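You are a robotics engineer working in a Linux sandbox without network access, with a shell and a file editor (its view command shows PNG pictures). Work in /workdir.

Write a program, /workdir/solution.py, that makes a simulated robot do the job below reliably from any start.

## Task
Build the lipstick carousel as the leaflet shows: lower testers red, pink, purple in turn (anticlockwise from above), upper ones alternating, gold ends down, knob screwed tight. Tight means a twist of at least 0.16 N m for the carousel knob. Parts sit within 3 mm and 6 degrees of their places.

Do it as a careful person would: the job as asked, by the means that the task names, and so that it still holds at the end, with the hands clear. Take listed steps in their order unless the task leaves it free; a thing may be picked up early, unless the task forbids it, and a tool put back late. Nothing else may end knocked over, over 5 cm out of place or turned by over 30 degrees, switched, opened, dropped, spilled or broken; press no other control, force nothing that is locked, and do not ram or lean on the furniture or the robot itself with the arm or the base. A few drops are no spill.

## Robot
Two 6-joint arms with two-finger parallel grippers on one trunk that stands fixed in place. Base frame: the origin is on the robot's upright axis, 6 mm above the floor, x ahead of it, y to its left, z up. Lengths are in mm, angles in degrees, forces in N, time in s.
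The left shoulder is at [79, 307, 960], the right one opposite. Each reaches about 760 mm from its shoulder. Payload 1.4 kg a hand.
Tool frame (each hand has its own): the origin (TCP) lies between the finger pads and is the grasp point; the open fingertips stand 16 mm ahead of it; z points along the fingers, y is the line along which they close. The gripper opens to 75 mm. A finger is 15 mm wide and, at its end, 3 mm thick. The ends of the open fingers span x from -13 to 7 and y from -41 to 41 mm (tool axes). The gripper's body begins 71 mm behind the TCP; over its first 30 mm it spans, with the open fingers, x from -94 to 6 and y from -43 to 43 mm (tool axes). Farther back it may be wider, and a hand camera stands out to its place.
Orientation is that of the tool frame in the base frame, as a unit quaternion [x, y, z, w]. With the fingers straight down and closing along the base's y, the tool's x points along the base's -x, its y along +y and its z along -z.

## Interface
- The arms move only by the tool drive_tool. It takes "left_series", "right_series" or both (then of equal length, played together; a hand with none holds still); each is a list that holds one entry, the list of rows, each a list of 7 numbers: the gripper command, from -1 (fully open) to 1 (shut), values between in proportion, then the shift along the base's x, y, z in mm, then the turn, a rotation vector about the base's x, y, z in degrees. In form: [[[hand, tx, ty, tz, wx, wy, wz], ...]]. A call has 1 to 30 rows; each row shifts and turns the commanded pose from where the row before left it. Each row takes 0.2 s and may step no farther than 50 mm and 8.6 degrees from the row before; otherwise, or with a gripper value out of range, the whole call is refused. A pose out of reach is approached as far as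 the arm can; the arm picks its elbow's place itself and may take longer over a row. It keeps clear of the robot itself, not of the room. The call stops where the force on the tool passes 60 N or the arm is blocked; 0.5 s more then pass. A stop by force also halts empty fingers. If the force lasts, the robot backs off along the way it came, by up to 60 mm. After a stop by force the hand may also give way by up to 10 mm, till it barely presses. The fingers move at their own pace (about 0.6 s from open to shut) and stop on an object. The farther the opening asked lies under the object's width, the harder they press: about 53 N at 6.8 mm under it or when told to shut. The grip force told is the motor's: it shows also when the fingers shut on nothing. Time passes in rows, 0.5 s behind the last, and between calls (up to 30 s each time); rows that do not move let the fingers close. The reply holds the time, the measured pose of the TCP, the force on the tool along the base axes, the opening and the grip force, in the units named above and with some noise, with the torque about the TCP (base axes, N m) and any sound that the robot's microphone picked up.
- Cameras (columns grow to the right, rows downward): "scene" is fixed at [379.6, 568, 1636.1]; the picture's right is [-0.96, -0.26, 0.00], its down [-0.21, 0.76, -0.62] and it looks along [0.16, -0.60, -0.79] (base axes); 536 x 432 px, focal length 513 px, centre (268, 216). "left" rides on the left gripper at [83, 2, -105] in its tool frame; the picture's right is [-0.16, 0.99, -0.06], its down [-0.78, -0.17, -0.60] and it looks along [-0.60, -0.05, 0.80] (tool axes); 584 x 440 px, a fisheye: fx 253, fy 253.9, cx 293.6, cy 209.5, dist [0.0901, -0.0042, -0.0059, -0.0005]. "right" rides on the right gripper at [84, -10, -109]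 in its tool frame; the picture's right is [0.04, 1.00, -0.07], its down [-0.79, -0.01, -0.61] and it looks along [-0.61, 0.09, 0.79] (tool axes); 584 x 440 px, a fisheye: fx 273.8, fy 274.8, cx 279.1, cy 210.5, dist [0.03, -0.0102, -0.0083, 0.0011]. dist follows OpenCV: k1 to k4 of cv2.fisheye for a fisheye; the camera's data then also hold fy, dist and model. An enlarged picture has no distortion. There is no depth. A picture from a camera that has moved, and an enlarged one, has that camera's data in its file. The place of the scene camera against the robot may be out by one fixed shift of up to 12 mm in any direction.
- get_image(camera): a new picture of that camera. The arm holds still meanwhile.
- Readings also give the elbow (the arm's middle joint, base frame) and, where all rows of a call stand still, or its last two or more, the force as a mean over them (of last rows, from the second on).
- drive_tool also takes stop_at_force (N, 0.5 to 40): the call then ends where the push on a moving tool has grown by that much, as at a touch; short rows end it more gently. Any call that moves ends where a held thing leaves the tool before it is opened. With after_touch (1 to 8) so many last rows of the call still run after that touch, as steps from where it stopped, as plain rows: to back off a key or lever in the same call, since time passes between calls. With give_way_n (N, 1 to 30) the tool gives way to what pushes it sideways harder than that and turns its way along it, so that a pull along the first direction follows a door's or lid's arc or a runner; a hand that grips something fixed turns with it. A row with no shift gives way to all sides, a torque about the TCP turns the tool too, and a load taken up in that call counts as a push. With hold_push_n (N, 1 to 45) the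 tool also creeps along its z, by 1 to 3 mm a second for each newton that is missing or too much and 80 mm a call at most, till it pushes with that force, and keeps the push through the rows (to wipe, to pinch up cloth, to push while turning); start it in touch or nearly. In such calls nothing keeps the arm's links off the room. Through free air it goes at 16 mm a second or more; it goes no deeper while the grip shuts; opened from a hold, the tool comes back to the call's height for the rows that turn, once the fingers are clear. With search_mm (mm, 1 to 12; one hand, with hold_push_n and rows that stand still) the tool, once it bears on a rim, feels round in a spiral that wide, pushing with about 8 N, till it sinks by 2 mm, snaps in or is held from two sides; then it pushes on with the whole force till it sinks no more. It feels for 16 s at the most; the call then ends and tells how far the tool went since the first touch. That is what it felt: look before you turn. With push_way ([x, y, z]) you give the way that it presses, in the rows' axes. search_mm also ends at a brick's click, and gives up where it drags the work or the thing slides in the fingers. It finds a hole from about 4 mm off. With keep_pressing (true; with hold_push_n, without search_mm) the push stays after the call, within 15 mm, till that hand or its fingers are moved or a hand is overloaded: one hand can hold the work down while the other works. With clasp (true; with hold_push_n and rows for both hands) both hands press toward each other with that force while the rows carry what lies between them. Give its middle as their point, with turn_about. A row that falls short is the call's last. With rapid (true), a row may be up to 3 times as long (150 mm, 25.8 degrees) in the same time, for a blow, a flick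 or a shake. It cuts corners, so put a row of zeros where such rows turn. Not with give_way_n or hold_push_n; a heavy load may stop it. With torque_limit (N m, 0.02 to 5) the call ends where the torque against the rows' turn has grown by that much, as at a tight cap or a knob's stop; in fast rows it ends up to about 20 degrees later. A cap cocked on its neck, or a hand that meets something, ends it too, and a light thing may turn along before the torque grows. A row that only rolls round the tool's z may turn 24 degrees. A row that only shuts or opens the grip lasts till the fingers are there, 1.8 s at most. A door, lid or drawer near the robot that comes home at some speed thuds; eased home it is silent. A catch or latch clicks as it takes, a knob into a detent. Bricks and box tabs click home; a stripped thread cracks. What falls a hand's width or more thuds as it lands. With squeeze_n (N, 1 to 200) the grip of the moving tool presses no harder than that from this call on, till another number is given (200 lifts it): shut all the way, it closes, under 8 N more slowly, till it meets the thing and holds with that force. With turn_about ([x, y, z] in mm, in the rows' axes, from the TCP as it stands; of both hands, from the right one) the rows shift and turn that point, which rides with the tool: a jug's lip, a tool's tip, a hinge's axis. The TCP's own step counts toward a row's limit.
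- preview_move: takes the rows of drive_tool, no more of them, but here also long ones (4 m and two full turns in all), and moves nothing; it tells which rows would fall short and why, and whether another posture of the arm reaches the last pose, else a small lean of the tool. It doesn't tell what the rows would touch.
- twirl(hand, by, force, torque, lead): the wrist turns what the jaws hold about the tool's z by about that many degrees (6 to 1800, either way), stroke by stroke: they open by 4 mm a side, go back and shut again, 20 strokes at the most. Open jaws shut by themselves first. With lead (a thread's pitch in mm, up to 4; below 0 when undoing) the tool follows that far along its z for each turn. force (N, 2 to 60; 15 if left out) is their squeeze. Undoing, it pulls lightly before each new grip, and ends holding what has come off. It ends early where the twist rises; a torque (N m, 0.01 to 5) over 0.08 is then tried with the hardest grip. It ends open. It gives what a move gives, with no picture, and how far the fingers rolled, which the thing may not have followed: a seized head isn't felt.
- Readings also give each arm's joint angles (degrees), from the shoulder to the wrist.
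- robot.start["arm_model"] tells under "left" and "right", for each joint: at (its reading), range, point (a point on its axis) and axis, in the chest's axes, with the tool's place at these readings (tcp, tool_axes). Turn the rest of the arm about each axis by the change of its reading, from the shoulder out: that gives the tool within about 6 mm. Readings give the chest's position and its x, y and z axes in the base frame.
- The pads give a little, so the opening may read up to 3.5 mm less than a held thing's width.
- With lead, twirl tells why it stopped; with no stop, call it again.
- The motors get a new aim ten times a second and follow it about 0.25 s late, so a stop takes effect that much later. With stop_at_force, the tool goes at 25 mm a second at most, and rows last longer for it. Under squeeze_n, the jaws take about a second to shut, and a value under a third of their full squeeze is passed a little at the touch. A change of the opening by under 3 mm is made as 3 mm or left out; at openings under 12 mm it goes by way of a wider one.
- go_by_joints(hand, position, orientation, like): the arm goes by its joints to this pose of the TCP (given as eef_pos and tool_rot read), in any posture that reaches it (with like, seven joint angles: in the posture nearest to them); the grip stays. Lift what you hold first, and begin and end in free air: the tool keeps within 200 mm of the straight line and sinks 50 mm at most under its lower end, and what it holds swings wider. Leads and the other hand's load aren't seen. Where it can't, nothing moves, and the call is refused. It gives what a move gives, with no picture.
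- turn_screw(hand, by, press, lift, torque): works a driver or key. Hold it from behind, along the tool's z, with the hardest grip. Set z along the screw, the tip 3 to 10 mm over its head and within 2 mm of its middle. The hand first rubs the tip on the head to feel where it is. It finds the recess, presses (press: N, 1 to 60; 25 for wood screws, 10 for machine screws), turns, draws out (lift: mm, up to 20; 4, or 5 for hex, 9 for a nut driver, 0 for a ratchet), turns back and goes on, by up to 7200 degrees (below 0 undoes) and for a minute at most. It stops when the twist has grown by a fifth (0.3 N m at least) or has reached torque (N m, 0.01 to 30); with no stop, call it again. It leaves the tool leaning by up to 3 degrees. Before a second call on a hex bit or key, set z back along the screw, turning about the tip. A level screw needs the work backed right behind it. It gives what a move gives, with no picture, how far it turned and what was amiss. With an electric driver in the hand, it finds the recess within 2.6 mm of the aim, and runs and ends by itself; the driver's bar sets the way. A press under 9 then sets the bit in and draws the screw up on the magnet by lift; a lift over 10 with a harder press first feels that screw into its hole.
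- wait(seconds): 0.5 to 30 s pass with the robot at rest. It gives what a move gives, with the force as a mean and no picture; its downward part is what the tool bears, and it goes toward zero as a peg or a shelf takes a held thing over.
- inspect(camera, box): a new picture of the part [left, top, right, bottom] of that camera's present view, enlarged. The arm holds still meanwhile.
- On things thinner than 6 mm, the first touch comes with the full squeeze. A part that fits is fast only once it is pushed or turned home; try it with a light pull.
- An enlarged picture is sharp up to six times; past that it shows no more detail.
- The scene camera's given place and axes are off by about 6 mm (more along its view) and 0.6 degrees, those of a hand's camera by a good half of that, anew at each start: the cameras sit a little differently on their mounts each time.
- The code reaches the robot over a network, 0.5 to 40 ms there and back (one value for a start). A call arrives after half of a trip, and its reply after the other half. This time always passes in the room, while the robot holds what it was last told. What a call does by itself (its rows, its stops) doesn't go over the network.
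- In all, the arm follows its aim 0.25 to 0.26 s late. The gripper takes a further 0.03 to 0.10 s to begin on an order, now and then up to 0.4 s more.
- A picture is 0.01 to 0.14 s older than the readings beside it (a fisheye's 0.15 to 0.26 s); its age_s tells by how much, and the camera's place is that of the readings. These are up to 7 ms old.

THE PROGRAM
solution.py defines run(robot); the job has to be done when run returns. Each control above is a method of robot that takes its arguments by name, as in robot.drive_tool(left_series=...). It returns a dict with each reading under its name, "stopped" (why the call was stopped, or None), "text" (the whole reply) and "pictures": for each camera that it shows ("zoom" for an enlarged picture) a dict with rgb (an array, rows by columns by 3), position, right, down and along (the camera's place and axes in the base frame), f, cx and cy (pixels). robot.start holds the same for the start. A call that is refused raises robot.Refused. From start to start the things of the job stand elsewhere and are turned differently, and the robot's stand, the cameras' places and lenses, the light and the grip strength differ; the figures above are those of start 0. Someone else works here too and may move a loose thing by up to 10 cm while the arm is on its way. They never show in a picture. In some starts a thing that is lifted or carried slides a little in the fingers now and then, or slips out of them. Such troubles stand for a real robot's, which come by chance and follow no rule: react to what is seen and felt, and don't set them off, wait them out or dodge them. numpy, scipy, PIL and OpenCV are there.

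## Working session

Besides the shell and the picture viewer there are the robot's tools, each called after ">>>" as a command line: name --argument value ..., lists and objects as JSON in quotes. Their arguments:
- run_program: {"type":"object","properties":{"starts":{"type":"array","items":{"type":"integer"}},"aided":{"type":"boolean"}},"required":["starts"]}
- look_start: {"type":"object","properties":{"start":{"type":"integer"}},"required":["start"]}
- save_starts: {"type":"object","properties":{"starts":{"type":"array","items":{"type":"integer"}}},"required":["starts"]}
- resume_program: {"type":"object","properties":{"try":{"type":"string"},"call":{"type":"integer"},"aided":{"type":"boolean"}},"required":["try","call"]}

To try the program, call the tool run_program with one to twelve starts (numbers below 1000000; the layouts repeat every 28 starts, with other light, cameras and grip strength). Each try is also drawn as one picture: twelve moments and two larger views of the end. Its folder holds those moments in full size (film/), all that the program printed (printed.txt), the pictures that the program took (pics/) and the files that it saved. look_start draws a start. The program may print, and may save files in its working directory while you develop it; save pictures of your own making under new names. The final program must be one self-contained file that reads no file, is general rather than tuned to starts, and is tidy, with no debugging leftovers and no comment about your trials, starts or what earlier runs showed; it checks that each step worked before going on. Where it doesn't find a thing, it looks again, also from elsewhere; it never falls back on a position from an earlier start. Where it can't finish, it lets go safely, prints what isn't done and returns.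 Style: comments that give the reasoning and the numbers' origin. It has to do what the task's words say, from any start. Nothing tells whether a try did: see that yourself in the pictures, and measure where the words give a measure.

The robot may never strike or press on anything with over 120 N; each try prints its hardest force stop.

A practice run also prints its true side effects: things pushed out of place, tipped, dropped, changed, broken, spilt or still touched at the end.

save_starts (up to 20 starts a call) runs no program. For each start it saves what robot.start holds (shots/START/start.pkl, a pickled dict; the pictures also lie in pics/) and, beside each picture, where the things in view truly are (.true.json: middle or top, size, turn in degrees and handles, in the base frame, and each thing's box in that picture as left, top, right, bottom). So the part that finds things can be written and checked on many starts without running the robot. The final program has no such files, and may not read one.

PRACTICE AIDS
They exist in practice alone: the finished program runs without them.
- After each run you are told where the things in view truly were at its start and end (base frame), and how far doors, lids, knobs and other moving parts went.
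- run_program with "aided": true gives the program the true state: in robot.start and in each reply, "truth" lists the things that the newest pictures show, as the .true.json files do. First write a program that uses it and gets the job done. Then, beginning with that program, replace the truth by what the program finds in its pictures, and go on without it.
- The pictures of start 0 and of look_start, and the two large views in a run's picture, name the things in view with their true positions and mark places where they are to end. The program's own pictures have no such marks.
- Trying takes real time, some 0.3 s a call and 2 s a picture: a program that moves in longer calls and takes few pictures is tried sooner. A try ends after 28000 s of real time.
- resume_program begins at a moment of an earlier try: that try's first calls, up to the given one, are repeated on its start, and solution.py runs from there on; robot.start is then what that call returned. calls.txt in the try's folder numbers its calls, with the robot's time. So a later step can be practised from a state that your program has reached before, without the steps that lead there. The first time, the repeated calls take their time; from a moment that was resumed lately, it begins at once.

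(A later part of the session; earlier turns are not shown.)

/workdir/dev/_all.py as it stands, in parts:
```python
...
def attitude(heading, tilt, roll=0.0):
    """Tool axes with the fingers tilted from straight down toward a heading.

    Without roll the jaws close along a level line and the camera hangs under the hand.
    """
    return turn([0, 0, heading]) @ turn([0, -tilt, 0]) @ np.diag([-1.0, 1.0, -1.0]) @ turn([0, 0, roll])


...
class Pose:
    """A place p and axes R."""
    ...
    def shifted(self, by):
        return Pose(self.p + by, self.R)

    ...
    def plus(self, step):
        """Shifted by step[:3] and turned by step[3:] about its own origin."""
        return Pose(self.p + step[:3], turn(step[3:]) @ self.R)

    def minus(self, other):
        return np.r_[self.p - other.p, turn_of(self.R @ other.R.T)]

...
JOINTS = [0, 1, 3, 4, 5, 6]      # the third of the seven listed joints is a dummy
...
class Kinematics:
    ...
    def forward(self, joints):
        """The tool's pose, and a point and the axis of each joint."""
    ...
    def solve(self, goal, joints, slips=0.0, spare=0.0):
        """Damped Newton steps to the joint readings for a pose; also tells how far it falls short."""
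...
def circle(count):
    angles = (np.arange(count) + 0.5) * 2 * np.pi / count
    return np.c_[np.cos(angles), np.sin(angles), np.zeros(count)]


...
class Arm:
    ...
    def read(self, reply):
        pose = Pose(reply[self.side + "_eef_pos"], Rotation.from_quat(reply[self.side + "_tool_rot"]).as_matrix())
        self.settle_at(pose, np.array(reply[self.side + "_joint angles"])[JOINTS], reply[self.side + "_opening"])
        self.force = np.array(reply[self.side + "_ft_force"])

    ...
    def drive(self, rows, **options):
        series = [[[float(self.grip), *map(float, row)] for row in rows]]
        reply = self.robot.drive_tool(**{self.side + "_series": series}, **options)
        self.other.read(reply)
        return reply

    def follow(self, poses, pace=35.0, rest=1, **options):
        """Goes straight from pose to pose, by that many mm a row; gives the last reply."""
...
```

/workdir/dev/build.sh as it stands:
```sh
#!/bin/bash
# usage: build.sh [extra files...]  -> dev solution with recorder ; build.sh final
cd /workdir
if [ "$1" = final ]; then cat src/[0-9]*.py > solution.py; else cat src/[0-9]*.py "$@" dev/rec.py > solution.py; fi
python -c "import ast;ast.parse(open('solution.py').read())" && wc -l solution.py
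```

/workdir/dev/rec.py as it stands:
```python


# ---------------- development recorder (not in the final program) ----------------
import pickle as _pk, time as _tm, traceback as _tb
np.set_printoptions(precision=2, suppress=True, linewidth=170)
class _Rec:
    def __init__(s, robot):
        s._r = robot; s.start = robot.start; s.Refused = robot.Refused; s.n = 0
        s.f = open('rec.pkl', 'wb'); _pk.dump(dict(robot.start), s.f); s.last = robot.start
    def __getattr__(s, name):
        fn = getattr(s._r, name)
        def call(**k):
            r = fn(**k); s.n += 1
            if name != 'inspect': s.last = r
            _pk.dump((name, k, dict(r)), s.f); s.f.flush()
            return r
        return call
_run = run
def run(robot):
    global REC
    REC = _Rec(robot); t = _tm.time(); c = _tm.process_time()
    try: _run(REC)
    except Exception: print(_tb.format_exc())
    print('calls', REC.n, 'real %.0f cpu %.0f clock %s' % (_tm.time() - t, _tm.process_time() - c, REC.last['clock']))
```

>>> run_program --starts '[28,29,30,33,37,44,52,54]' --aided true

```text
start 28: the program ran to its end; ended at 106 s after 89 calls; force stops 0; side effects: none; picture: runs/008_start28/film.png
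truly, at the start (base frame, mm): carousel foot middle [533.0, -36.0, 845.0], turned -87.0 degrees; thrust ring middle [674.0, -44.0, 739.0], turned -90.0 degrees; thrust ring middle [703.0, 241.0, 739.0], turned -109.0 degrees; large carousel plate middle [478.0, 149.0, 753.0], turned -77.0 degrees; spacer tube middle [457.0, 265.0, 760.0], turned -95.0 degrees; small carousel plate middle [627.0, 168.0, 753.0], turned -82.0 degrees; sign drum middle [635.0, -180.0, 758.0], turned -122.0 degrees; red lipstick tester middle [410.0, -289.0, 774.0], turned 86.0 degrees; pink lipstick tester middle [466.0, -258.0, 774.0], turned -71.0 degrees; purple lipstick tester middle [441.0, -164.0, 774.0], turned 49.0 degrees; red lipstick tester middle [487.0, -175.0, 774.0], turned -133.0 degrees; pink lipstick tester middle [431.0, -205.0, 774.0], turned -39.0 degrees; purple lipstick tester middle [445.0, -342.0, 774.0], turned -148.0 degrees; orange lipstick tester middle [476.0, -217.0, 774.0], turned -49.0 degrees; brown lipstick tester middle [420.0, -247.0, 774.0], turned 110.0 degrees; orange lipstick tester middle [399.0, -330.0, 774.0], turned 44.0 degrees
truly, at the end (base frame, mm): carousel foot middle [533.0, -36.0, 845.0], turned -87.0 degrees; thrust ring middle [674.0, -44.0, 739.0], turned -90.0 degrees; thrust ring middle [703.0, 241.0, 739.0], turned -109.0 degrees; large carousel plate middle [478.0, 149.0, 753.0], turned -77.0 degrees; spacer tube middle [457.0, 265.0, 760.0], turned -95.0 degrees; small carousel plate middle [627.0, 168.0, 753.0], turned -82.0 degrees; sign drum middle [635.0, -180.0, 758.0], turned -122.0 degrees; red lipstick tester middle [410.0, -289.0, 774.0], turned 86.0 degrees; pink lipstick tester middle [466.0, -258.0, 774.0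], turned -71.0 degrees; purple lipstick tester middle [441.0, -164.0, 774.0], turned 49.0 degrees; red lipstick tester middle [487.0, -175.0, 774.0], turned -133.0 degrees; pink lipstick tester middle [431.0, -205.0, 774.0], turned -39.0 degrees; purple lipstick tester middle [445.0, -342.0, 774.0], turned -148.0 degrees; orange lipstick tester middle [476.0, -217.0, 774.0], turned -49.0 degrees; brown lipstick tester middle [420.0, -247.0, 774.0], turned 110.0 degrees; orange lipstick tester middle [399.0, -330.0, 774.0], turned 44.0 degrees
left [-0.99  1.69  0.05  0.07  0.03  0.58] [ -7.47  -8.98  97.8   77.82  82.13 -31.13]
left [-0.24 -1.83  1.83 -0.61 -0.41 -0.62] [24.   18.53 69.46 75.61 87.87 -6.41]
left [0.58 0.81 0.06 0.09 0.56 0.02] [ 33.26  20.84  67.16  72.92 101.7   31.29]
left [ 1.06 -1.27 -2.15  0.17  0.18  0.13] [25.36  7.56 91.08 41.03 96.91  8.12]
left [-1.66 -1.24  1.72 -0.26 -0.68 -0.68] [ 10.32  17.55  71.58  69.92 100.67  27.98]
left [0.65 2.91 1.94 0.45 0.05 0.58] [-15.63  20.97  73.4   66.37  82.07 -23.73]
left [ 0.4   0.32 -0.22  0.08 -0.18  0.25] [-13.1   38.14  58.89  69.81  67.74 -60.63]
left [-0.5  -0.26 -1.6   0.37  0.1   0.01] [ -7.74  51.61  40.84  79.09  58.91 -75.8 ]
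left [-0.33 -0.48  0.15 -0.76  0.18 -0.32] [ -3.19  46.3   50.82  56.79  76.21 -25.41]
right [ 1.73  0.52 -0.48 -0.3  -0.13 -0.15] [ -6.92  -8.66  97.67  77.41  82.41 -30.84]
right [-2.07  0.22 -1.62  0.42  0.03  0.23] [23.91 18.29 70.57 75.23 87.94 -6.13]
right [ 0.49 -1.41  2.87  0.22  0.23  0.15] [ 33.17  20.43  67.17  72.83 101.54  31.05]
right [-0.23  2.68 -1.24 -0.5   0.24 -0.59] [25.89  7.69 90.64 41.62 97.75  8.72]
right [-0.54 -1.65  1.9   0.2  -0.55  0.54] [  9.91  17.86  71.11  70.17 100.62  27.7 ]
right [-0.19  0.79  1.19 -0.37 -0.28 -0.93] [-15.17  20.16  74.78  65.41  82.17 -22.91]
right [-0.69 -2.01 -0.9  -0.42  0.3  -0.26] [-13.15  38.48  58.4   70.41  68.17 -60.77]
right [ 1.06  0.14  1.55 -0.02 -0.18  0.44] [ -7.84  52.64  38.31  80.67  58.45 -76.39]
right [-1.73 -0.11 -6.4   0.39  0.44  0.62] [ -3.14  46.08  52.64  55.53  76.46 -25.81]
calls 89 real 110 cpu 2 clock 106.1

start 29: the program ran to its end; ended at 105 s after 89 calls; force stops 0; side effects: none; picture: runs/008_start29/film.png
truly, at the start (base frame, mm): carousel foot middle [523.0, 62.0, 860.0], turned -107.0 degrees; thrust ring middle [721.0, 48.0, 754.0], turned -93.0 degrees; thrust ring middle [529.0, 408.0, 754.0], turned -77.0 degrees; large carousel plate middle [601.0, 278.0, 768.0], turned -86.0 degrees; spacer tube middle [490.0, 386.0, 775.0], turned -63.0 degrees; small carousel plate middle [414.0, 221.0, 768.0], turned -90.0 degrees; sign drum middle [607.0, -80.0, 773.0], turned -83.0 degrees; red lipstick tester middle [511.0, -261.0, 789.0], turned 73.0 degrees; pink lipstick tester middle [520.0, -198.0, 789.0], turned -168.0 degrees; purple lipstick tester middle [430.0, -161.0, 789.0], turned -174.0 degrees; red lipstick tester middle [466.0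, -132.0, 789.0], turned -132.0 degrees; pink lipstick tester middle [457.0, -195.0, 789.0], turned -146.0 degrees; purple lipstick tester middle [574.0, -265.0, 789.0], turned 109.0 degrees; orange lipstick tester middle [493.0, -165.0, 789.0], turned 58.0 degrees; brown lipstick tester middle [484.0, -228.0, 789.0], turned -40.0 degrees; orange lipstick tester middle [538.0, -294.0, 789.0], turned 70.0 degrees
truly, at the end (base frame, mm): carousel foot middle [523.0, 62.0, 860.0], turned -107.0 degrees; thrust ring middle [721.0, 48.0, 754.0], turned -93.0 degrees; thrust ring middle [529.0, 408.0, 754.0], turned -77.0 degrees; large carousel plate middle [601.0, 278.0, 768.0], turned -86.0 degrees; spacer tube middle [490.0, 386.0, 775.0], turned -63.0 degrees; small carousel plate middle [414.0, 221.0, 768.0], turned -90.0 degrees; sign drum middle [607.0, -80.0, 773.0], turned -83.0 degrees; red lipstick tester middle [511.0, -261.0, 789.0], turned 73.0 degrees; pink lipstick tester middle [520.0, -198.0, 789.0], turned -168.0 degrees; purple lipstick tester middle [430.0, -161.0, 789.0], turned -174.0 degrees; red lipstick tester middle [466.0, -132.0, 789.0], turned -132.0 degrees; pink lipstick tester middle [457.0, -195.0, 789.0], turned -146.0 degrees; purple lipstick tester middle [574.0, -265.0, 789.0], turned 109.0 degrees; orange lipstick tester middle [493.0, -165.0, 789.0], turned 58.0 degrees; brown lipstick tester middle [484.0, -228.0, 789.0], turned -40.0 degrees; orange lipstick tester middle [538.0, -294.0, 789.0], turned 70.0 degrees
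left [-0.06  0.29 -1.86  0.3   0.33  0.01] [ -7.16  -8.62  97.92  77.63  82.38 -31.22]
left [ 0.06  0.46  2.44 -0.56 -0.39  0.01] [23.66 18.51 69.34 75.79 87.97 -6.15]
left [ 0.27 -0.39  0.65  0.09  0.09  0.02] [ 33.53  20.61  67.41  72.55 102.04  31.46]
left [-0.03 -0.57 -2.32  0.25  0.53  0.38] [25.33  7.63 90.85 41.56 96.98  8.34]
left [-0.43  0.35  3.39 -0.03 -0.74 -0.64] [ 10.16  17.91  70.71  70.36 100.86  27.77]
left [-0.4   0.4  -0.62  0.44 -0.07  0.59] [-15.32  20.4   74.8   65.4   82.14 -23.43]
left [-0.07  1.54  0.87 -0.17  0.03  0.02] [-13.33  38.63  57.79  70.85  67.45 -61.08]
left [ 1.17  1.15  0.93  0.34  0.39 -0.16] [ -7.87  53.77  36.2   82.05  58.88 -76.17]
left [ 0.59  0.91 -4.08 -0.27 -0.15 -0.18] [ -3.17  46.07  52.26  55.24  76.71 -25.47]
right [-0.1  -1.19 -2.96 -0.18  0.24 -0.13] [ -7.17  -8.73  98.27  77.32  82.23 -31.32]
right [ 0.76  0.24  2.72  0.52 -0.64 -0.14] [23.81 18.56 69.23 75.63 88.18 -5.91]
right [-0.31  0.1   0.76 -0.18  0.56  0.43] [ 33.46  20.93  66.87  73.12 101.7   31.03]
right [ 0.67  1.28 -1.55 -0.33  0.01 -0.3 ] [25.53  7.5  91.05 41.05 97.3   8.25]
right [-0.84  1.75  1.39  0.14 -0.43  0.3 ] [ 10.46  18.17  70.76  70.47 100.92  28.45]
right [ 0.22 -2.31  0.05 -0.25 -0.05 -0.32] [-15.63  20.78  74.1   65.84  81.79 -23.91]
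right [ 0.65 -1.54  2.06 -0.08  0.1  -0.25] [-13.18  38.81  57.21  71.12  67.78 -60.73]
right [-0.01  1.15 -2.01 -0.13 -0.   -0.12] [ -7.68  51.6   41.04  78.72  58.68 -75.57]
right [-0.43  0.39  0.56  0.03  0.02  0.49] [ -2.94  46.13  51.04  56.6   76.9  -25.65]
calls 89 real 108 cpu 2 clock 104.7

start 30: the program ran to its end; ended at 106 s after 89 calls; force stops 0; side effects: none; picture: runs/008_start30/film.png
truly, at the start (base frame, mm): carousel foot middle [503.0, 19.0, 848.0], turned -93.0 degrees; thrust ring middle [667.0, 116.0, 751.0], turned -97.0 degrees; thrust ring middle [613.0, 353.0, 751.0], turned -111.0 degrees; large carousel plate middle [468.0, 250.0, 764.0], turned -94.0 degrees; spacer tube middle [528.0, 338.0, 770.0], turned -60.0 degrees; small carousel plate middle [620.0, 257.0, 764.0], turned -70.0 degrees; sign drum middle [636.0, -178.0, 768.0], turned -78.0 degrees; red lipstick tester middle [446.0, -219.0, 783.0], turned -154.0 degrees; pink lipstick tester middle [493.0, -186.0, 783.0], turned 86.0 degrees; purple lipstick tester middle [461.0, -103.0, 783.0], turned 140.0 degrees; red lipstick tester middle [504.0, -108.0, 783.0], turned -50.0 degrees; pink lipstick tester middle [456.0, -141.0, 783.0], turned -81.0 degrees; purple lipstick tester middle [483.0, -263.0, 783.0], turned 169.0 degrees; orange lipstick tester middle [499.0, -147.0, 783.0], turned 123.0 degrees; brown lipstick tester middle [451.0, -180.0, 783.0], turned 27.0 degrees; orange lipstick tester middle [440.0, -257.0, 783.0], turned 31.0 degrees
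truly, at the end (base frame, mm): carousel foot middle [503.0, 19.0, 848.0], turned -93.0 degrees; thrust ring middle [667.0, 116.0, 751.0], turned -97.0 degrees; thrust ring middle [613.0, 353.0, 751.0], turned -111.0 degrees; large carousel plate middle [468.0, 250.0, 764.0], turned -94.0 degrees; spacer tube middle [528.0, 338.0, 770.0], turned -60.0 degrees; small carousel plate middle [620.0, 257.0, 764.0], turned -70.0 degrees; sign drum middle [636.0, -178.0, 768.0], turned -78.0 degrees; red lipstick tester middle [446.0, -219.0, 783.0], turned -154.0 degrees; pink lipstick tester middle [493.0, -186.0, 783.0], turned 86.0 degrees; purple lipstick tester middle [461.0, -103.0, 783.0], turned 140.0 degrees; red lipstick tester middle [504.0, -108.0, 783.0], turned -50.0 degrees; pink lipstick tester middle [456.0, -141.0, 783.0], turned -81.0 degrees; purple lipstick tester middle [483.0, -263.0, 783.0], turned 169.0 degrees; orange lipstick tester middle [499.0, -147.0, 783.0], turned 123.0 degrees; brown lipstick tester middle [451.0, -180.0, 783.0], turned 27.0 degrees; orange lipstick tester middle [440.0, -257.0, 783.0], turned 31.0 degrees
left [ 0.94 -0.52 -2.27  0.29  0.33  0.12] [ -6.94  -8.46  97.92  77.42  82.44 -30.89]
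left [-0.95  0.26  3.47 -0.51 -0.77 -0.22] [23.84 18.01 69.86 75.44 88.15 -6.24]
left [ 0.16  0.93 -0.73 -0.27  0.34  0.07] [ 33.19  20.3   68.2   72.04 101.52  31.32]
left [ 0.66 -1.48 -2.65  0.45  0.4   0.46] [25.54  7.85 90.75 41.42 97.35  8.41]
left [-0.06 -0.44  1.58 -0.29 -0.68 -0.57] [ 10.15  17.95  71.12  69.96 100.63  27.93]
left [-0.18  0.9   0.47  0.46 -0.07  0.47] [-15.38  20.53  74.42  65.66  82.09 -23.59]
left [0.62 1.43 0.36 0.14 0.16 0.09] [-13.17  38.88  57.51  70.87  67.82 -60.9 ]
left [ 1.43  0.05  0.23  0.22  0.03 -0.14] [ -7.79  52.92  38.07  80.61  58.72 -76.02]
left [-0.89 -1.48 -2.83 -0.44 -0.03 -0.37] [ -2.97  45.76  52.55  55.36  76.56 -25.39]
right [ 1.35  0.52 -0.38 -0.5   0.29 -0.26] [ -6.77  -8.35  97.41  77.73  82.71 -30.62]
right [-0.78 -0.19 -0.04  0.86 -0.46  0.64] [23.64 17.99 70.71 74.78 87.56 -6.71]
right [ 0.08 -0.2   1.26 -0.09  0.34 -0.02] [ 33.41  20.75  67.09  72.92 101.87  31.4 ]
right [ 0.87  1.88 -2.15 -0.23  0.42 -0.74] [25.55  7.9  90.6  41.5  97.38  8.79]
right [-1.05 -0.06  2.61  0.38 -0.58  0.81] [ 10.04  17.82  71.06  70.19 100.41  27.64]
right [ 0.41 -2.59  0.25 -0.51 -0.3  -0.72] [-15.58  20.5   74.56  65.31  82.1  -23.54]
right [-0.08 -0.32  1.49 -0.56 -0.   -0.23] [-12.9   38.19  58.41  70.28  68.27 -60.56]
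right [-0.7  -0.15 -2.51  0.1   0.38  0.18] [ -7.92  52.4   39.71  79.98  58.43 -76.16]
right [-0.35  2.08 -0.44  0.16 -0.09  0.54] [ -2.81  45.91  51.76  55.97  76.81 -25.51]
calls 89 real 108 cpu 2 clock 105.8

start 33: the program ran to its end; ended at 107 s after 89 calls; force stops 0; side effects: none; picture: runs/008_start33/film.png
truly, at the start (base frame, mm): carousel foot middle [571.0, -84.0, 851.0], turned -95.0 degrees; thrust ring middle [722.0, -33.0, 740.0], turned -85.0 degrees; thrust ring middle [624.0, 302.0, 740.0], turned -124.0 degrees; large carousel plate middle [639.0, 171.0, 754.0], turned -107.0 degrees; spacer tube middle [495.0, 301.0, 762.0], turned -138.0 degrees; small carousel plate middle [468.0, 151.0, 754.0], turned -102.0 degrees; sign drum middle [730.0, -111.0, 760.0], turned -74.0 degrees; red lipstick tester middle [465.0, -344.0, 776.0], turned -57.0 degrees; pink lipstick tester middle [492.0, -283.0, 776.0], turned -147.0 degrees; purple lipstick tester middle [412.0, -221.0, 776.0], turned -168.0 degrees; red lipstick tester middle [457.0, -202.0, 776.0], turned -125.0 degrees; pink lipstick tester middle [430.0, -262.0, 776.0], turned -106.0 degrees; purple lipstick tester middle [528.0, -365.0, 776.0], turned -79.0 degrees; orange lipstick tester middle [475.0, -242.0, 776.0], turned 16.0 degrees; brown lipstick tester middle [448.0, -303.0, 776.0], turned -41.0 degrees; orange lipstick tester middle [483.0, -385.0, 776.0], turned 65.0 degrees
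truly, at the end (base frame, mm): carousel foot middle [571.0, -84.0, 851.0], turned -95.0 degrees; thrust ring middle [722.0, -33.0, 740.0], turned -85.0 degrees; thrust ring middle [624.0, 302.0, 740.0], turned -124.0 degrees; large carousel plate middle [639.0, 171.0, 754.0], turned -107.0 degrees; spacer tube middle [495.0, 301.0, 762.0], turned -138.0 degrees; small carousel plate middle [468.0, 151.0, 754.0], turned -102.0 degrees; sign drum middle [730.0, -111.0, 760.0], turned -74.0 degrees; red lipstick tester middle [465.0, -344.0, 776.0], turned -57.0 degrees; pink lipstick tester middle [492.0, -283.0, 776.0], turned -147.0 degrees; purple lipstick tester middle [412.0, -221.0, 776.0], turned -168.0 degrees; red lipstick tester middle [457.0, -202.0, 776.0], turned -125.0 degrees; pink lipstick tester middle [430.0, -262.0, 776.0], turned -106.0 degrees; purple lipstick tester middle [528.0, -365.0, 776.0], turned -79.0 degrees; orange lipstick tester middle [475.0, -242.0, 776.0], turned 16.0 degrees; brown lipstick tester middle [448.0, -303.0, 776.0], turned -41.0 degrees; orange lipstick tester middle [483.0, -385.0, 776.0], turned 65.0 degrees
left [ 0.42  0.8  -1.07  0.08  0.38  0.22] [ -7.17  -8.41  97.56  77.86  82.17 -31.21]
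left [-2.46 -0.04  1.19 -0.16 -0.54 -0.67] [24.09 17.92 70.45 75.32 88.33 -6.49]
left [ 1.78 -0.78  1.62 -0.44  0.09 -0.19] [ 33.25  20.66  67.17  72.39 101.45  31.13]
left [ 0.87 -1.98 -1.66  0.56  0.12  0.39] [25.68  7.74 90.73 41.35 97.57  8.33]
left [-0.95  0.15  1.3  -0.13 -0.42 -0.41] [ 10.15  17.97  71.07  70.3  100.79  28.04]
left [-0.68  0.71  0.18  0.11 -0.04  0.53] [-15.52  20.49  74.5   65.76  81.75 -23.57]
left [-0.6   0.72  0.41  0.35 -0.18  0.18] [-13.07  37.91  59.13  69.79  67.99 -60.73]
left [ 0.04 -0.55  0.98  0.22  0.02 -0.14] [ -7.73  52.22  39.17  80.19  58.73 -75.96]
left [ 1.92 -0.18 -2.72 -0.14  0.16 -0.42] [ -3.01  47.04  50.16  56.72  76.82 -25.6 ]
right [ 2.24  0.81 -0.09 -0.22  0.   -0.13] [ -6.91  -8.4   97.34  77.61  82.34 -30.83]
right [-3.05 -0.27  0.6   0.56 -0.06  0.27] [23.83 18.01 70.43 75.5  87.81 -6.21]
right [ 1.07 -1.51  1.26  0.04  0.09 -0.11] [ 33.19  20.45  67.51  72.49 101.84  31.26]
right [-0.03  1.77 -1.93 -0.16  0.17 -0.49] [25.57  7.45 91.14 41.12 97.26  8.56]
right [-1.36 -0.26  0.91  0.2  -0.55  0.54] [ 10.12  17.7   71.54  69.93 100.69  27.9 ]
right [-0.68 -2.4   0.48 -0.41 -0.18 -0.7 ] [-15.64  20.37  74.6   65.54  82.01 -23.6 ]
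right [ 1.15 -2.04  0.93 -0.02  0.49 -0.18] [-13.24  39.51  56.23  71.85  67.78 -60.88]
right [-0.36 -0.55  1.59 -0.01 -0.23 -0.  ] [ -7.95  51.61  40.22  79.54  58.47 -76.01]
right [ 0.03  0.78 -3.16  0.04  0.36  0.65] [ -2.92  46.67  50.83  56.64  76.85 -25.78]
calls 89 real 110 cpu 2 clock 107.2

start 37: the program ran to its end; ended at 108 s after 89 calls; force stops 0; side effects: none; picture: runs/008_start37/film.png
truly, at the start (base frame, mm): carousel foot middle [571.0, -7.0, 850.0], turned -98.0 degrees; thrust ring middle [739.0, 3.0, 741.0], turned -95.0 degrees; thrust ring middle [708.0, 306.0, 741.0], turned -83.0 degrees; large carousel plate middle [687.0, 204.0, 755.0], turned -67.0 degrees; spacer tube middle [583.0, 343.0, 763.0], turned -108.0 degrees; small carousel plate middle [523.0, 170.0, 755.0], turned -90.0 degrees; sign drum middle [615.0, -183.0, 761.0], turned -124.0 degrees; red lipstick tester middle [472.0, -292.0, 777.0], turned 75.0 degrees; pink lipstick tester middle [517.0, -246.0, 777.0], turned 167.0 degrees; purple lipstick tester middle [465.0, -161.0, 777.0], turned 125.0 degrees; red lipstick tester middle [512.0, -158.0, 777.0], turned 120.0 degrees; pink lipstick tester middle [467.0, -205.0, 777.0], turned 69.0 degrees; purple lipstick tester middle [522.0, -333.0, 777.0], turned -96.0 degrees; orange lipstick tester middle [515.0, -202.0, 777.0], turned -93.0 degrees; brown lipstick tester middle [469.0, -248.0, 777.0], turned -151.0 degrees; orange lipstick tester middle [474.0, -335.0, 777.0], turned -106.0 degrees
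truly, at the end (base frame, mm): carousel foot middle [571.0, -7.0, 850.0], turned -98.0 degrees; thrust ring middle [739.0, 3.0, 741.0], turned -95.0 degrees; thrust ring middle [708.0, 306.0, 741.0], turned -83.0 degrees; large carousel plate middle [687.0, 204.0, 755.0], turned -67.0 degrees; spacer tube middle [583.0, 343.0, 763.0], turned -108.0 degrees; small carousel plate middle [523.0, 170.0, 755.0], turned -90.0 degrees; sign drum middle [615.0, -183.0, 761.0], turned -124.0 degrees; red lipstick tester middle [472.0, -292.0, 777.0], turned 75.0 degrees; pink lipstick tester middle [517.0, -246.0, 777.0], turned 167.0 degrees; purple lipstick tester middle [465.0, -161.0, 777.0], turned 125.0 degrees; red lipstick tester middle [512.0, -158.0, 777.0], turned 120.0 degrees; pink lipstick tester middle [467.0, -205.0, 777.0], turned 69.0 degrees; purple lipstick tester middle [522.0, -333.0, 777.0], turned -96.0 degrees; orange lipstick tester middle [515.0, -202.0, 777.0], turned -93.0 degrees; brown lipstick tester middle [469.0, -248.0, 777.0], turned -151.0 degrees; orange lipstick tester middle [474.0, -335.0, 777.0], turned -106.0 degrees
left [ 1.36  0.78 -1.38  0.35  0.55  0.  ] [ -7.16  -8.17  97.44  77.88  82.45 -31.24]
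left [-1.88 -0.72  1.79 -0.75 -1.06  0.11] [24.04 17.31 71.23 74.4  88.19 -5.7 ]
left [ 0.18  0.63 -0.03 -0.45  0.67 -0.19] [ 33.1   20.52  67.69  72.49 101.09  31.09]
left [ 0.85 -1.67 -3.35  0.43 -0.01  0.34] [25.64  7.49 91.49 40.66 97.47  8.3 ]
left [-1.35 -0.55  1.31  0.14 -0.49 -0.48] [ 10.4   17.84  71.29  70.21 101.11  28.13]
left [-0.47  1.91  1.48  0.33 -0.06  0.57] [-15.59  20.52  74.19  65.97  81.94 -23.66]
left [0.03 2.52 1.28 0.24 0.11 0.11] [-13.29  38.61  57.75  70.89  67.88 -61.02]
left [ 0.74  0.65 -0.43  0.36  0.23 -0.12] [ -7.8   52.73  38.54  80.54  58.89 -76.04]
left [-0.8  -2.98 -4.72 -0.57  0.11 -0.65] [ -2.85  45.84  52.82  55.2   76.38 -25.48]
right [-1.47 -1.3   0.56 -0.01  0.51 -0.1 ] [ -7.37  -8.65  97.38  78.46  82.04 -31.52]
right [ 0.33  1.03 -0.26  0.33 -0.59  0.32] [24.03 18.35 70.23 74.98 88.27 -6.17]
right [-0.04 -2.12  0.6   0.25  0.22  0.04] [ 33.14  19.98  68.33  72.12 101.55  31.14]
right [ 0.86  1.78 -2.35 -0.36  0.04 -0.57] [25.68  7.53 91.2  40.95 97.57  8.56]
right [-1.25  1.94  0.71  0.45 -0.23  0.7 ] [ 10.33  18.02  71.12  70.33 100.41  28.06]
right [ 1.02 -0.5   0.76 -0.5  -0.07 -0.94] [-15.24  20.63  74.2   65.7   82.32 -23.02]
right [-1.95 -2.53  2.53  0.1   0.12  0.09] [-13.48  38.22  58.12  71.12  67.48 -61.37]
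right [ 0.62  0.15  0.08 -0.16 -0.15 -0.16] [ -7.8   51.64  40.51  79.11  58.67 -75.67]
right [-1.48  0.98 -3.    0.55  0.1   0.76] [ -3.09  45.68  52.69  55.56  76.26 -25.8 ]
calls 89 real 99 cpu 2 clock 107.7

start 44: the program ran to its end; ended at 109 s after 89 calls; force stops 0; side effects: none; picture: runs/008_start44/film.png
truly, at the start (base frame, mm): carousel foot middle [581.0, -19.0, 844.0], turned -68.0 degrees; thrust ring middle [608.0, 96.0, 736.0], turned -64.0 degrees; thrust ring middle [661.0, 366.0, 736.0], turned -115.0 degrees; large carousel plate middle [629.0, 215.0, 750.0], turned -84.0 degrees; spacer tube middle [506.0, 350.0, 757.0], turned -87.0 degrees; small carousel plate middle [478.0, 154.0, 750.0], turned -102.0 degrees; sign drum middle [747.0, -30.0, 755.0], turned -143.0 degrees; red lipstick tester middle [504.0, -295.0, 772.0], turned -28.0 degrees; pink lipstick tester middle [550.0, -250.0, 772.0], turned -152.0 degrees; purple lipstick tester middle [500.0, -165.0, 772.0], turned -130.0 degrees; red lipstick tester middle [547.0, -163.0, 772.0], turned 26.0 degrees; pink lipstick tester middle [501.0, -208.0, 772.0], turned -89.0 degrees; purple lipstick tester middle [552.0, -337.0, 772.0], turned -45.0 degrees; orange lipstick tester middle [549.0, -207.0, 772.0], turned -134.0 degrees; brown lipstick tester middle [502.0, -251.0, 772.0], turned -48.0 degrees; orange lipstick tester middle [505.0, -338.0, 772.0], turned 110.0 degrees
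truly, at the end (base frame, mm): carousel foot middle [581.0, -19.0, 844.0], turned -68.0 degrees; thrust ring middle [608.0, 96.0, 736.0], turned -64.0 degrees; thrust ring middle [661.0, 366.0, 736.0], turned -115.0 degrees; large carousel plate middle [629.0, 215.0, 750.0], turned -84.0 degrees; spacer tube middle [506.0, 350.0, 757.0], turned -87.0 degrees; small carousel plate middle [478.0, 154.0, 750.0], turned -102.0 degrees; sign drum middle [747.0, -30.0, 755.0], turned -143.0 degrees; red lipstick tester middle [504.0, -295.0, 772.0], turned -28.0 degrees; pink lipstick tester middle [550.0, -250.0, 772.0], turned -152.0 degrees; purple lipstick tester middle [500.0, -165.0, 772.0], turned -130.0 degrees; red lipstick tester middle [547.0, -163.0, 772.0], turned 26.0 degrees; pink lipstick tester middle [501.0, -208.0, 772.0], turned -89.0 degrees; purple lipstick tester middle [552.0, -337.0, 772.0], turned -45.0 degrees; orange lipstick tester middle [549.0, -207.0, 772.0], turned -134.0 degrees; brown lipstick tester middle [502.0, -251.0, 772.0], turned -48.0 degrees; orange lipstick tester middle [505.0, -338.0, 772.0], turned 110.0 degrees
left [-1.18  1.9  -1.45 -0.07  0.42  0.57] [ -7.54  -8.73  97.93  77.86  82.02 -31.2 ]
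left [ 0.55 -0.74  1.33 -0.1  -0.65 -0.41] [24.09 18.56 69.56 75.47 88.49 -6.26]
left [-0.13 -0.49  0.56  0.    0.09 -0.11] [ 33.59  20.41  67.74  72.35 101.94  31.41]
left [ 0.67 -2.37 -2.25  0.38  0.4   0.31] [25.66  7.86 90.64 41.5  97.29  8.44]
left [-1.65  1.15  2.33  0.02 -0.62 -0.4 ] [ 10.13  17.6   71.39  70.16 100.96  27.98]
left [-1.82 -0.1  -2.28  0.45  0.04  0.58] [-15.27  20.    75.74  64.95  82.19 -23.39]
left [ 2.37  2.35  4.12  0.02 -0.02  0.22] [-13.27  39.25  56.03  71.79  67.67 -60.84]
left [ 1.95  0.06  1.53 -0.02 -0.16  0.25] [ -7.84  52.44  38.71  80.08  58.51 -75.59]
left [-3.82 -1.29 -6.13 -0.39  0.43 -0.62] [ -2.98  45.28  54.    54.92  76.53 -25.66]
right [ 0.41 -0.9  -2.07 -0.08  0.25  0.02] [ -7.21  -8.63  97.99  77.54  82.09 -31.48]
right [-1.62  2.75  2.85  0.37 -0.21  0.1 ] [24.29 18.64 69.06 76.15 88.21 -5.66]
right [-0.86 -3.12 -0.38  0.12  0.22  0.13] [ 33.1   19.66  69.    71.8  101.62  30.98]
right [ 1.37  3.39 -1.77 -0.74  0.1  -0.57] [25.99  7.99 90.44 41.47 98.01  8.6 ]
right [ 0.04 -1.46  1.09  0.38 -0.69  0.7 ] [  9.83  17.71  71.55  69.67 100.39  27.53]
right [ 0.52  0.19  0.16 -0.1   0.08 -0.64] [-15.34  20.75  74.12  65.93  81.87 -23.29]
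right [-1.98 -2.62  0.74 -0.05 -0.08  0.03] [-13.46  37.89  59.08  70.23  67.6  -61.31]
right [ 0.82 -0.64 -0.43 -0.45  0.08 -0.19] [ -7.78  52.2   39.5   79.74  59.01 -75.66]
right [-0.09  1.08 -4.05  0.6   0.37  0.31] [ -3.06  46.46  51.47  56.15  76.43 -25.35]
calls 89 real 97 cpu 2 clock 108.5

start 52: the program ran to its end; ended at 43 s after 38 calls; force stops 0; side effects: none; picture: runs/008_start52/film.png
truly, at the start (base frame, mm): carousel foot middle [516.0, 75.0, 844.0], turned -70.0 degrees; thrust ring middle [697.0, 129.0, 737.0], turned -102.0 degrees; thrust ring middle [638.0, 388.0, 737.0], turned -60.0 degrees; large carousel plate middle [467.0, 236.0, 751.0], turned -84.0 degrees; spacer tube middle [683.0, -68.0, 758.0], turned -70.0 degrees; small carousel plate middle [609.0, 266.0, 751.0], turned -93.0 degrees; sign drum middle [530.0, 416.0, 756.0], turned -137.0 degrees; red lipstick tester middle [463.0, -269.0, 772.0], turned 155.0 degrees; pink lipstick tester middle [522.0, -246.0, 772.0], turned 67.0 degrees; purple lipstick tester middle [509.0, -149.0, 772.0], turned -96.0 degrees; red lipstick tester middle [553.0, -165.0, 772.0], turned 108.0 degrees; pink lipstick tester middle [494.0, -189.0, 772.0], turned 34.0 degrees; purple lipstick tester middle [492.0, -326.0, 772.0], turned 44.0 degrees; orange lipstick tester middle [538.0, -205.0, 772.0], turned -164.0 degrees; brown lipstick tester middle [478.0, -229.0, 772.0], turned 93.0 degrees; orange lipstick tester middle [448.0, -309.0, 772.0], turned 178.0 degrees
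truly, at the end (base frame, mm): carousel foot middle [516.0, 75.0, 844.0], turned -70.0 degrees; thrust ring middle [697.0, 129.0, 737.0], turned -102.0 degrees; thrust ring middle [638.0, 388.0, 737.0], turned -60.0 degrees; large carousel plate middle [467.0, 236.0, 751.0], turned -84.0 degrees; spacer tube middle [683.0, -68.0, 758.0], turned -70.0 degrees; small carousel plate middle [609.0, 266.0, 751.0], turned -93.0 degrees; sign drum middle [530.0, 416.0, 756.0], turned -137.0 degrees; red lipstick tester middle [463.0, -269.0, 772.0], turned 155.0 degrees; pink lipstick tester middle [522.0, -246.0, 772.0], turned 67.0 degrees; purple lipstick tester middle [509.0, -149.0, 772.0], turned -96.0 degrees; red lipstick tester middle [553.0, -165.0, 772.0], turned 108.0 degrees; pink lipstick tester middle [494.0, -189.0, 772.0], turned 34.0 degrees; purple lipstick tester middle [492.0, -326.0, 772.0], turned 44.0 degrees; orange lipstick tester middle [538.0, -205.0, 772.0], turned -164.0 degrees; brown lipstick tester middle [478.0, -229.0, 772.0], turned 93.0 degrees; orange lipstick tester middle [448.0, -309.0, 772.0], turned 178.0 degrees
left [ 0.21  0.11 -2.66 -0.16  0.32  0.2 ] [ -7.12  -8.62  98.1   77.48  81.92 -31.13]
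left [-0.34  1.45  1.56  0.   -0.21 -0.31] [23.81 18.68 69.28 76.08 88.36 -6.42]
left [-0.7  -2.8   2.64 -0.15  0.09  0.09] [ 33.9   20.77  66.74  73.03 101.99  31.95]
left [ 0.87 -1.78 -1.16  0.49 -0.12  0.49] [25.76  7.53 90.97 41.08 97.72  8.43]
left [ 1.23 -1.74 -1.15 -0.15 -0.42 -0.87] [ 10.41  18.39  71.07  69.83 100.7   27.84]
left [-0.76  3.01  0.78  0.44  0.18  0.7 ] [-15.63  20.72  74.    66.14  82.13 -23.63]
left [-2.7  -0.57 -1.64 -0.25  0.1   0.05] [-13.14  37.64  60.04  69.58  67.42 -60.83]
left [ 2.8   2.16  2.87  0.1   0.25 -0.21] [ -8.01  54.77  33.93  83.3   58.6  -76.35]
left [-2.29 -1.39 -3.18 -0.14  0.16 -0.42] [ -2.85  45.45  53.08  55.34  76.88 -25.46]
right [-0.46  1.11 -0.65 -0.13  0.13 -0.12] [ -7.03  -8.86  97.86  77.73  82.23 -30.96]
right [ 0.01 -3.67 -1.02  0.3  -0.36  0.22] [23.29 18.05 70.77 74.98 88.03 -6.78]
right [ 1.21  1.41  3.12 -0.    0.34  0.11] [ 33.47  21.23  65.93  73.54 101.77  31.34]
right [-0.03  1.78 -0.73 -0.28 -0.1  -0.41] [25.63  7.26 91.2  41.05 97.42  8.4 ]
right [-2.05 -2.05  0.24  0.21 -0.33  0.07] [  9.83  17.65  71.73  70.06 100.69  28.09]
right [ 0.22  1.79  1.88 -0.57 -0.19 -0.49] [-14.99  20.32  74.37  65.74  82.29 -23.23]
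right [ 0.44 -4.03  1.25  0.14  0.17 -0.16] [-13.63  39.15  56.81  71.5   67.47 -61.26]
right [ 0.41 -1.54 -0.34 -0.21  0.07 -0.01] [ -8.    52.47  38.99  80.23  58.71 -76.1 ]
right [ 0.03  0.88 -1.95  0.54  0.02  0.37] [ -3.1   46.17  51.58  56.01  76.42 -25.47]
calls 38 real 51 cpu 1 clock 42.8

start 54: the program ran to its end; ended at 43 s after 38 calls; force stops 0; side effects: none; picture: runs/008_start54/film.png
truly, at the start (base frame, mm): carousel foot middle [560.0, 28.0, 836.0], turned -91.0 degrees; thrust ring middle [714.0, 84.0, 737.0], turned -110.0 degrees; thrust ring middle [588.0, 390.0, 737.0], turned -44.0 degrees; large carousel plate middle [622.0, 295.0, 749.0], turned -90.0 degrees; spacer tube middle [459.0, 377.0, 756.0], turned -74.0 degrees; small carousel plate middle [472.0, 207.0, 749.0], turned -105.0 degrees; sign drum middle [734.0, 8.0, 754.0], turned -122.0 degrees; red lipstick tester middle [490.0, -243.0, 770.0], turned 131.0 degrees; pink lipstick tester middle [544.0, -216.0, 770.0], turned -2.0 degrees; purple lipstick tester middle [524.0, -127.0, 770.0], turned 151.0 degrees; red lipstick tester middle [566.0, -139.0, 770.0], turned -89.0 degrees; pink lipstick tester middle [512.0, -165.0, 770.0], turned -162.0 degrees; purple lipstick tester middle [521.0, -293.0, 770.0], turned -51.0 degrees; orange lipstick tester middle [555.0, -178.0, 770.0], turned -62.0 degrees; brown lipstick tester middle [501.0, -204.0, 770.0], turned 178.0 degrees; orange lipstick tester middle [479.0, -281.0, 770.0], turned -104.0 degrees
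truly, at the end (base frame, mm): carousel foot middle [560.0, 28.0, 836.0], turned -91.0 degrees; thrust ring middle [714.0, 84.0, 737.0], turned -110.0 degrees; thrust ring middle [588.0, 390.0, 737.0], turned -44.0 degrees; large carousel plate middle [622.0, 295.0, 749.0], turned -90.0 degrees; spacer tube middle [459.0, 377.0, 756.0], turned -74.0 degrees; small carousel plate middle [472.0, 207.0, 749.0], turned -105.0 degrees; sign drum middle [734.0, 8.0, 754.0], turned -122.0 degrees; red lipstick tester middle [490.0, -243.0, 770.0], turned 131.0 degrees; pink lipstick tester middle [544.0, -216.0, 770.0], turned -2.0 degrees; purple lipstick tester middle [524.0, -127.0, 770.0], turned 151.0 degrees; red lipstick tester middle [566.0, -139.0, 770.0], turned -89.0 degrees; pink lipstick tester middle [512.0, -165.0, 770.0], turned -162.0 degrees; purple lipstick tester middle [521.0, -293.0, 770.0], turned -51.0 degrees; orange lipstick tester middle [555.0, -178.0, 770.0], turned -62.0 degrees; brown lipstick tester middle [501.0, -204.0, 770.0], turned 178.0 degrees; orange lipstick tester middle [479.0, -281.0, 770.0], turned -104.0 degrees
left [-0.48  1.   -2.36  0.03  0.62  0.09] [ -7.21  -8.48  97.95  77.8   82.11 -31.38]
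left [ 2.06  2.15  2.42 -0.11 -0.51 -0.05] [23.55 18.82 68.97 75.92 88.38 -6.42]
left [-1.53 -2.49  0.96  0.05 -0.02 -0.34] [ 33.99  20.34  67.81  72.32 102.1   31.55]
left [ 1.15 -2.17 -3.26  0.16  0.4   0.23] [25.49  7.84 90.97 41.09 96.98  8.36]
left [-3.85 -2.44  1.86 -0.25 -0.34 -0.43] [ 10.6   17.48  71.63  70.38 100.81  28.5 ]
left [ 3.22  2.8  -0.51  0.33 -0.16  0.46] [-15.56  21.28  73.61  65.68  81.9  -23.74]
left [-1.97 -0.07  1.54 -0.05  0.    0.09] [-13.13  37.79  59.11  70.22  67.61 -60.81]
left [ 1.23 -0.75 -0.75  0.38  0.14 -0.43] [ -7.63  52.91  38.28  80.6   58.88 -76.19]
left [-1.99 -0.19 -3.59 -0.22  0.29 -0.45] [ -3.03  45.77  52.62  55.65  76.72 -25.62]
right [-0.38 -3.1  -1.06 -0.1   0.36  0.02] [ -7.72  -8.54  97.7   77.92  82.01 -32.  ]
right [-2.25  1.64  2.58  0.4  -0.69 -0.01] [24.25 17.92 70.19 75.31 88.4  -5.65]
right [ 1.76 -0.02 -0.27  0.15  0.23 -0.09] [ 33.26  20.73  67.5   72.29 101.71  31.36]
right [ 1.45  0.67 -4.05 -0.62  0.33 -0.27] [25.43  7.85 91.09 41.06 97.31  8.06]
right [-1.43 -0.45  3.22  0.03 -0.54  0.15] [ 10.19  17.87  70.83  70.59 101.    28.29]
right [ 1.1   1.01 -2.35 -0.56  0.4  -0.83] [-14.95  20.97  74.4   65.58  82.56 -22.92]
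right [-0.56 -2.54  2.09  0.26 -0.17 -0.05] [-13.53  38.32  58.13  70.7   67.28 -61.23]
right [ 0.53 -1.05  0.47 -0.19 -0.22  0.08] [ -7.95  51.94  39.89  79.59  58.65 -76.13]
right [ 0.76  0.78  0.13  0.62 -0.21  0.27] [ -3.1   46.08  51.39  56.02  76.38 -25.34]
calls 38 real 54 cpu 1 clock 43.4
```

```bash
cd /workdir/dev && cat >> lib.py <<'E'
def load(run):
    f=open(glob.glob(f'/workdir/runs/{run}')[0]+'/rec.pkl','rb');st=pickle.load(f);L=[]
    while True:
        try:L.append(pickle.load(f))
        except Exception:break
    return st,L
E
cat > t7.py <<'E'
from lib import *
for s in (28,29,30,33,37,44):
    st,L=load(f'008_start{s}');K=Kinematics(st,'right');c=K.tool;q=K.zero;qc=q;D=[]
    for n,k,r in L:
        if 'right_series' not in k: continue
        for row in k['right_series'][0]: c=c.plus(np.array(row[1:]))
        p=Pose(r['right_eef_pos'],Rotation.from_quat(r['right_tool_rot']).as_matrix())
        q1=K.solve(p,np.array(r['right_joint angles'])[JOINTS])[0];qc1=K.solve(c,q1)[0]
        D.append(np.r_[q1-q,qc1-qc,qc1-q1,r['right_ft_force']]);q=q1;qc=qc1
    D=np.array(D[-50:]);e=D[:,12:18]-D[:,12:18].mean(0)
    print(s,'mean',D[:,12:18].mean(0),'sd',e.std(0),'d',np.mean(e*np.sign(D[:,6:12]),0),'res',(e-np.sign(D[:,6:12])*np.mean(e*np.sign(D[:,6:12]),0)).std(0),'F',D[:,18:].std(0))
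    if s==28:
        im=np.full((300,1800,3),255,np.uint8)
        for j in range(6):
            cv2.line(im,(j*300+150,0),(j*300+150,300),(200,200,200));cv2.line(im,(0,150),(1800,150),(200,200,200));cv2.line(im,(j*300,0),(j*300,300),(0,0,0))
    for j in range(6):
        for a,b in zip(D[:,6+j],e[:,j]): cv2.circle(im,(int(j*300+150+np.clip(a*70,-145,145)),int(150-b*250)),2,(int(s*53%255),int(s*91%200),int(s*17%255)),-1)
cv2.imwrite('a.png',im)
E
python t7.py
```

```text
28 mean [ 0.02  0.02 -0.04 -0.11 -0.03  0.  ] sd [0.19 0.39 0.33 0.38 0.26 0.28] d [0.15 0.33 0.29 0.29 0.15 0.23] res [0.12 0.2  0.16 0.24 0.2  0.16] F [1.1  0.49 0.58]
29 mean [-0.16  0.04 -0.01 -0.09 -0.12 -0.16] sd [0.18 0.41 0.33 0.38 0.3  0.21] d [0.15 0.34 0.27 0.27 0.21 0.15] res [0.1  0.23 0.2  0.27 0.21 0.15] F [0.96 0.48 0.59]
30 mean [-0.05 -0.02 -0.07 -0.1  -0.1  -0.02] sd [0.14 0.37 0.3  0.35 0.27 0.25] d [0.12 0.32 0.21 0.24 0.2  0.2 ] res [0.08 0.18 0.21 0.25 0.17 0.15] F [1.02 0.5  0.57]
33 mean [ 0.05  0.01 -0.07  0.    0.08 -0.03] sd [0.2  0.37 0.34 0.39 0.31 0.24] d [0.18 0.32 0.26 0.31 0.24 0.18] res [0.1  0.19 0.22 0.24 0.19 0.15] F [1.12 0.59 0.56]
37 mean [ 0.03 -0.07  0.04 -0.11  0.01  0.03] sd [0.15 0.41 0.33 0.31 0.28 0.22] d [0.11 0.33 0.26 0.22 0.22 0.15] res [0.1  0.24 0.21 0.23 0.18 0.16] F [1.08 0.48 0.47]
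44 mean [ 0.05  0.1  -0.18  0.    0.08  0.02] sd [0.19 0.37 0.31 0.37 0.3  0.24] d [0.15 0.31 0.22 0.24 0.22 0.2 ] res [0.11 0.2  0.22 0.28 0.21 0.13] F [0.96 0.52 0.49]
```

View /workdir/dev/a.png

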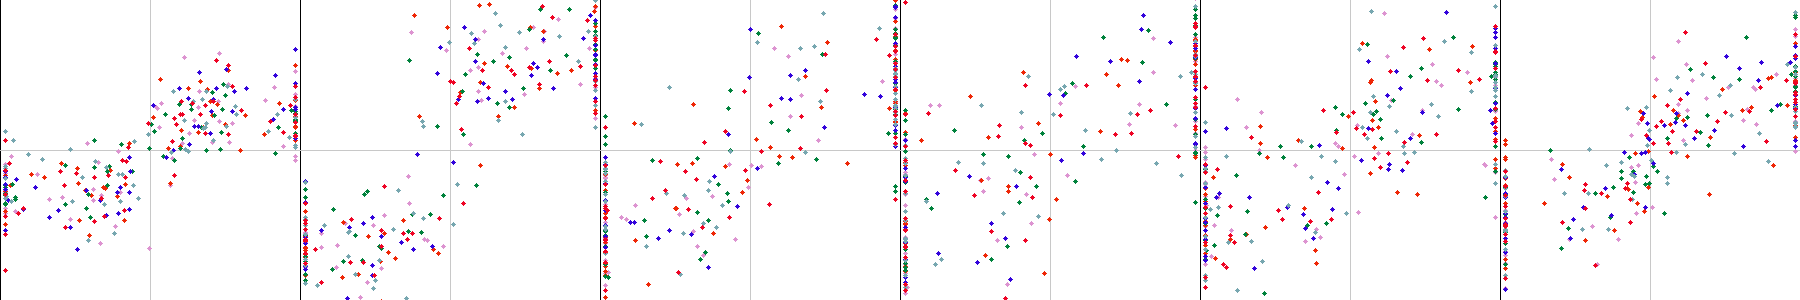

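```bash
cd /workdir && cat > dev/e2.py <<'E'
def run(robot):
    L,R=Arm(robot,'left'),Arm(robot,'right');L.other=R;R.other=L
    a=R;c=Pose([560,-330,900],attitude(0,50));a.follow([c.shifted([-100,0,100]),c]);g=np.random.default_rng(0)
    mode=robot.start['truth'][0]['centre'][0]==533
    if mode:
        for d in ([0,.4,.4],[0,-.4,-.4]):
            for i in range(30): a.read(a.drive([np.r_[d,0,0,0]]))
        for i in range(4): a.read(a.drive([np.zeros(6)]*3))
        for n in (1,3,10,20):
            for i in range(8): a.read(a.drive([np.r_[0,1,1,0,0,0]*(8. if i<4 else -8.)/n]*n))
    else:
        for kind in range(3):
          for i in range(14):
            d=np.r_[g.normal(size=3)*3,g.normal(size=3)*.5]
            q=a.reading.joints;P=lambda s:a.kin.forward(q+s*np.array([.15,.33,-.27,.27,.21,.19]))[0]
            seq=[[0,2.5,-2.1,1.7,-1.3,.9,-.5,0],[0,2.4,-2.2,2,-1.8,1.6,-1.4,1.2,-1,.8,-.6,0],[0,2,2,-1.7,-1.7,1.4,1.4,-1.1,-1.1,.8,.8,0]][kind]
            a.read(a.drive([d]+[P(y).minus(P(x)) for x,y in zip(seq,seq[1:])]))
E
dev/build.sh dev/e2.py
```

```text
933 solution.py
```

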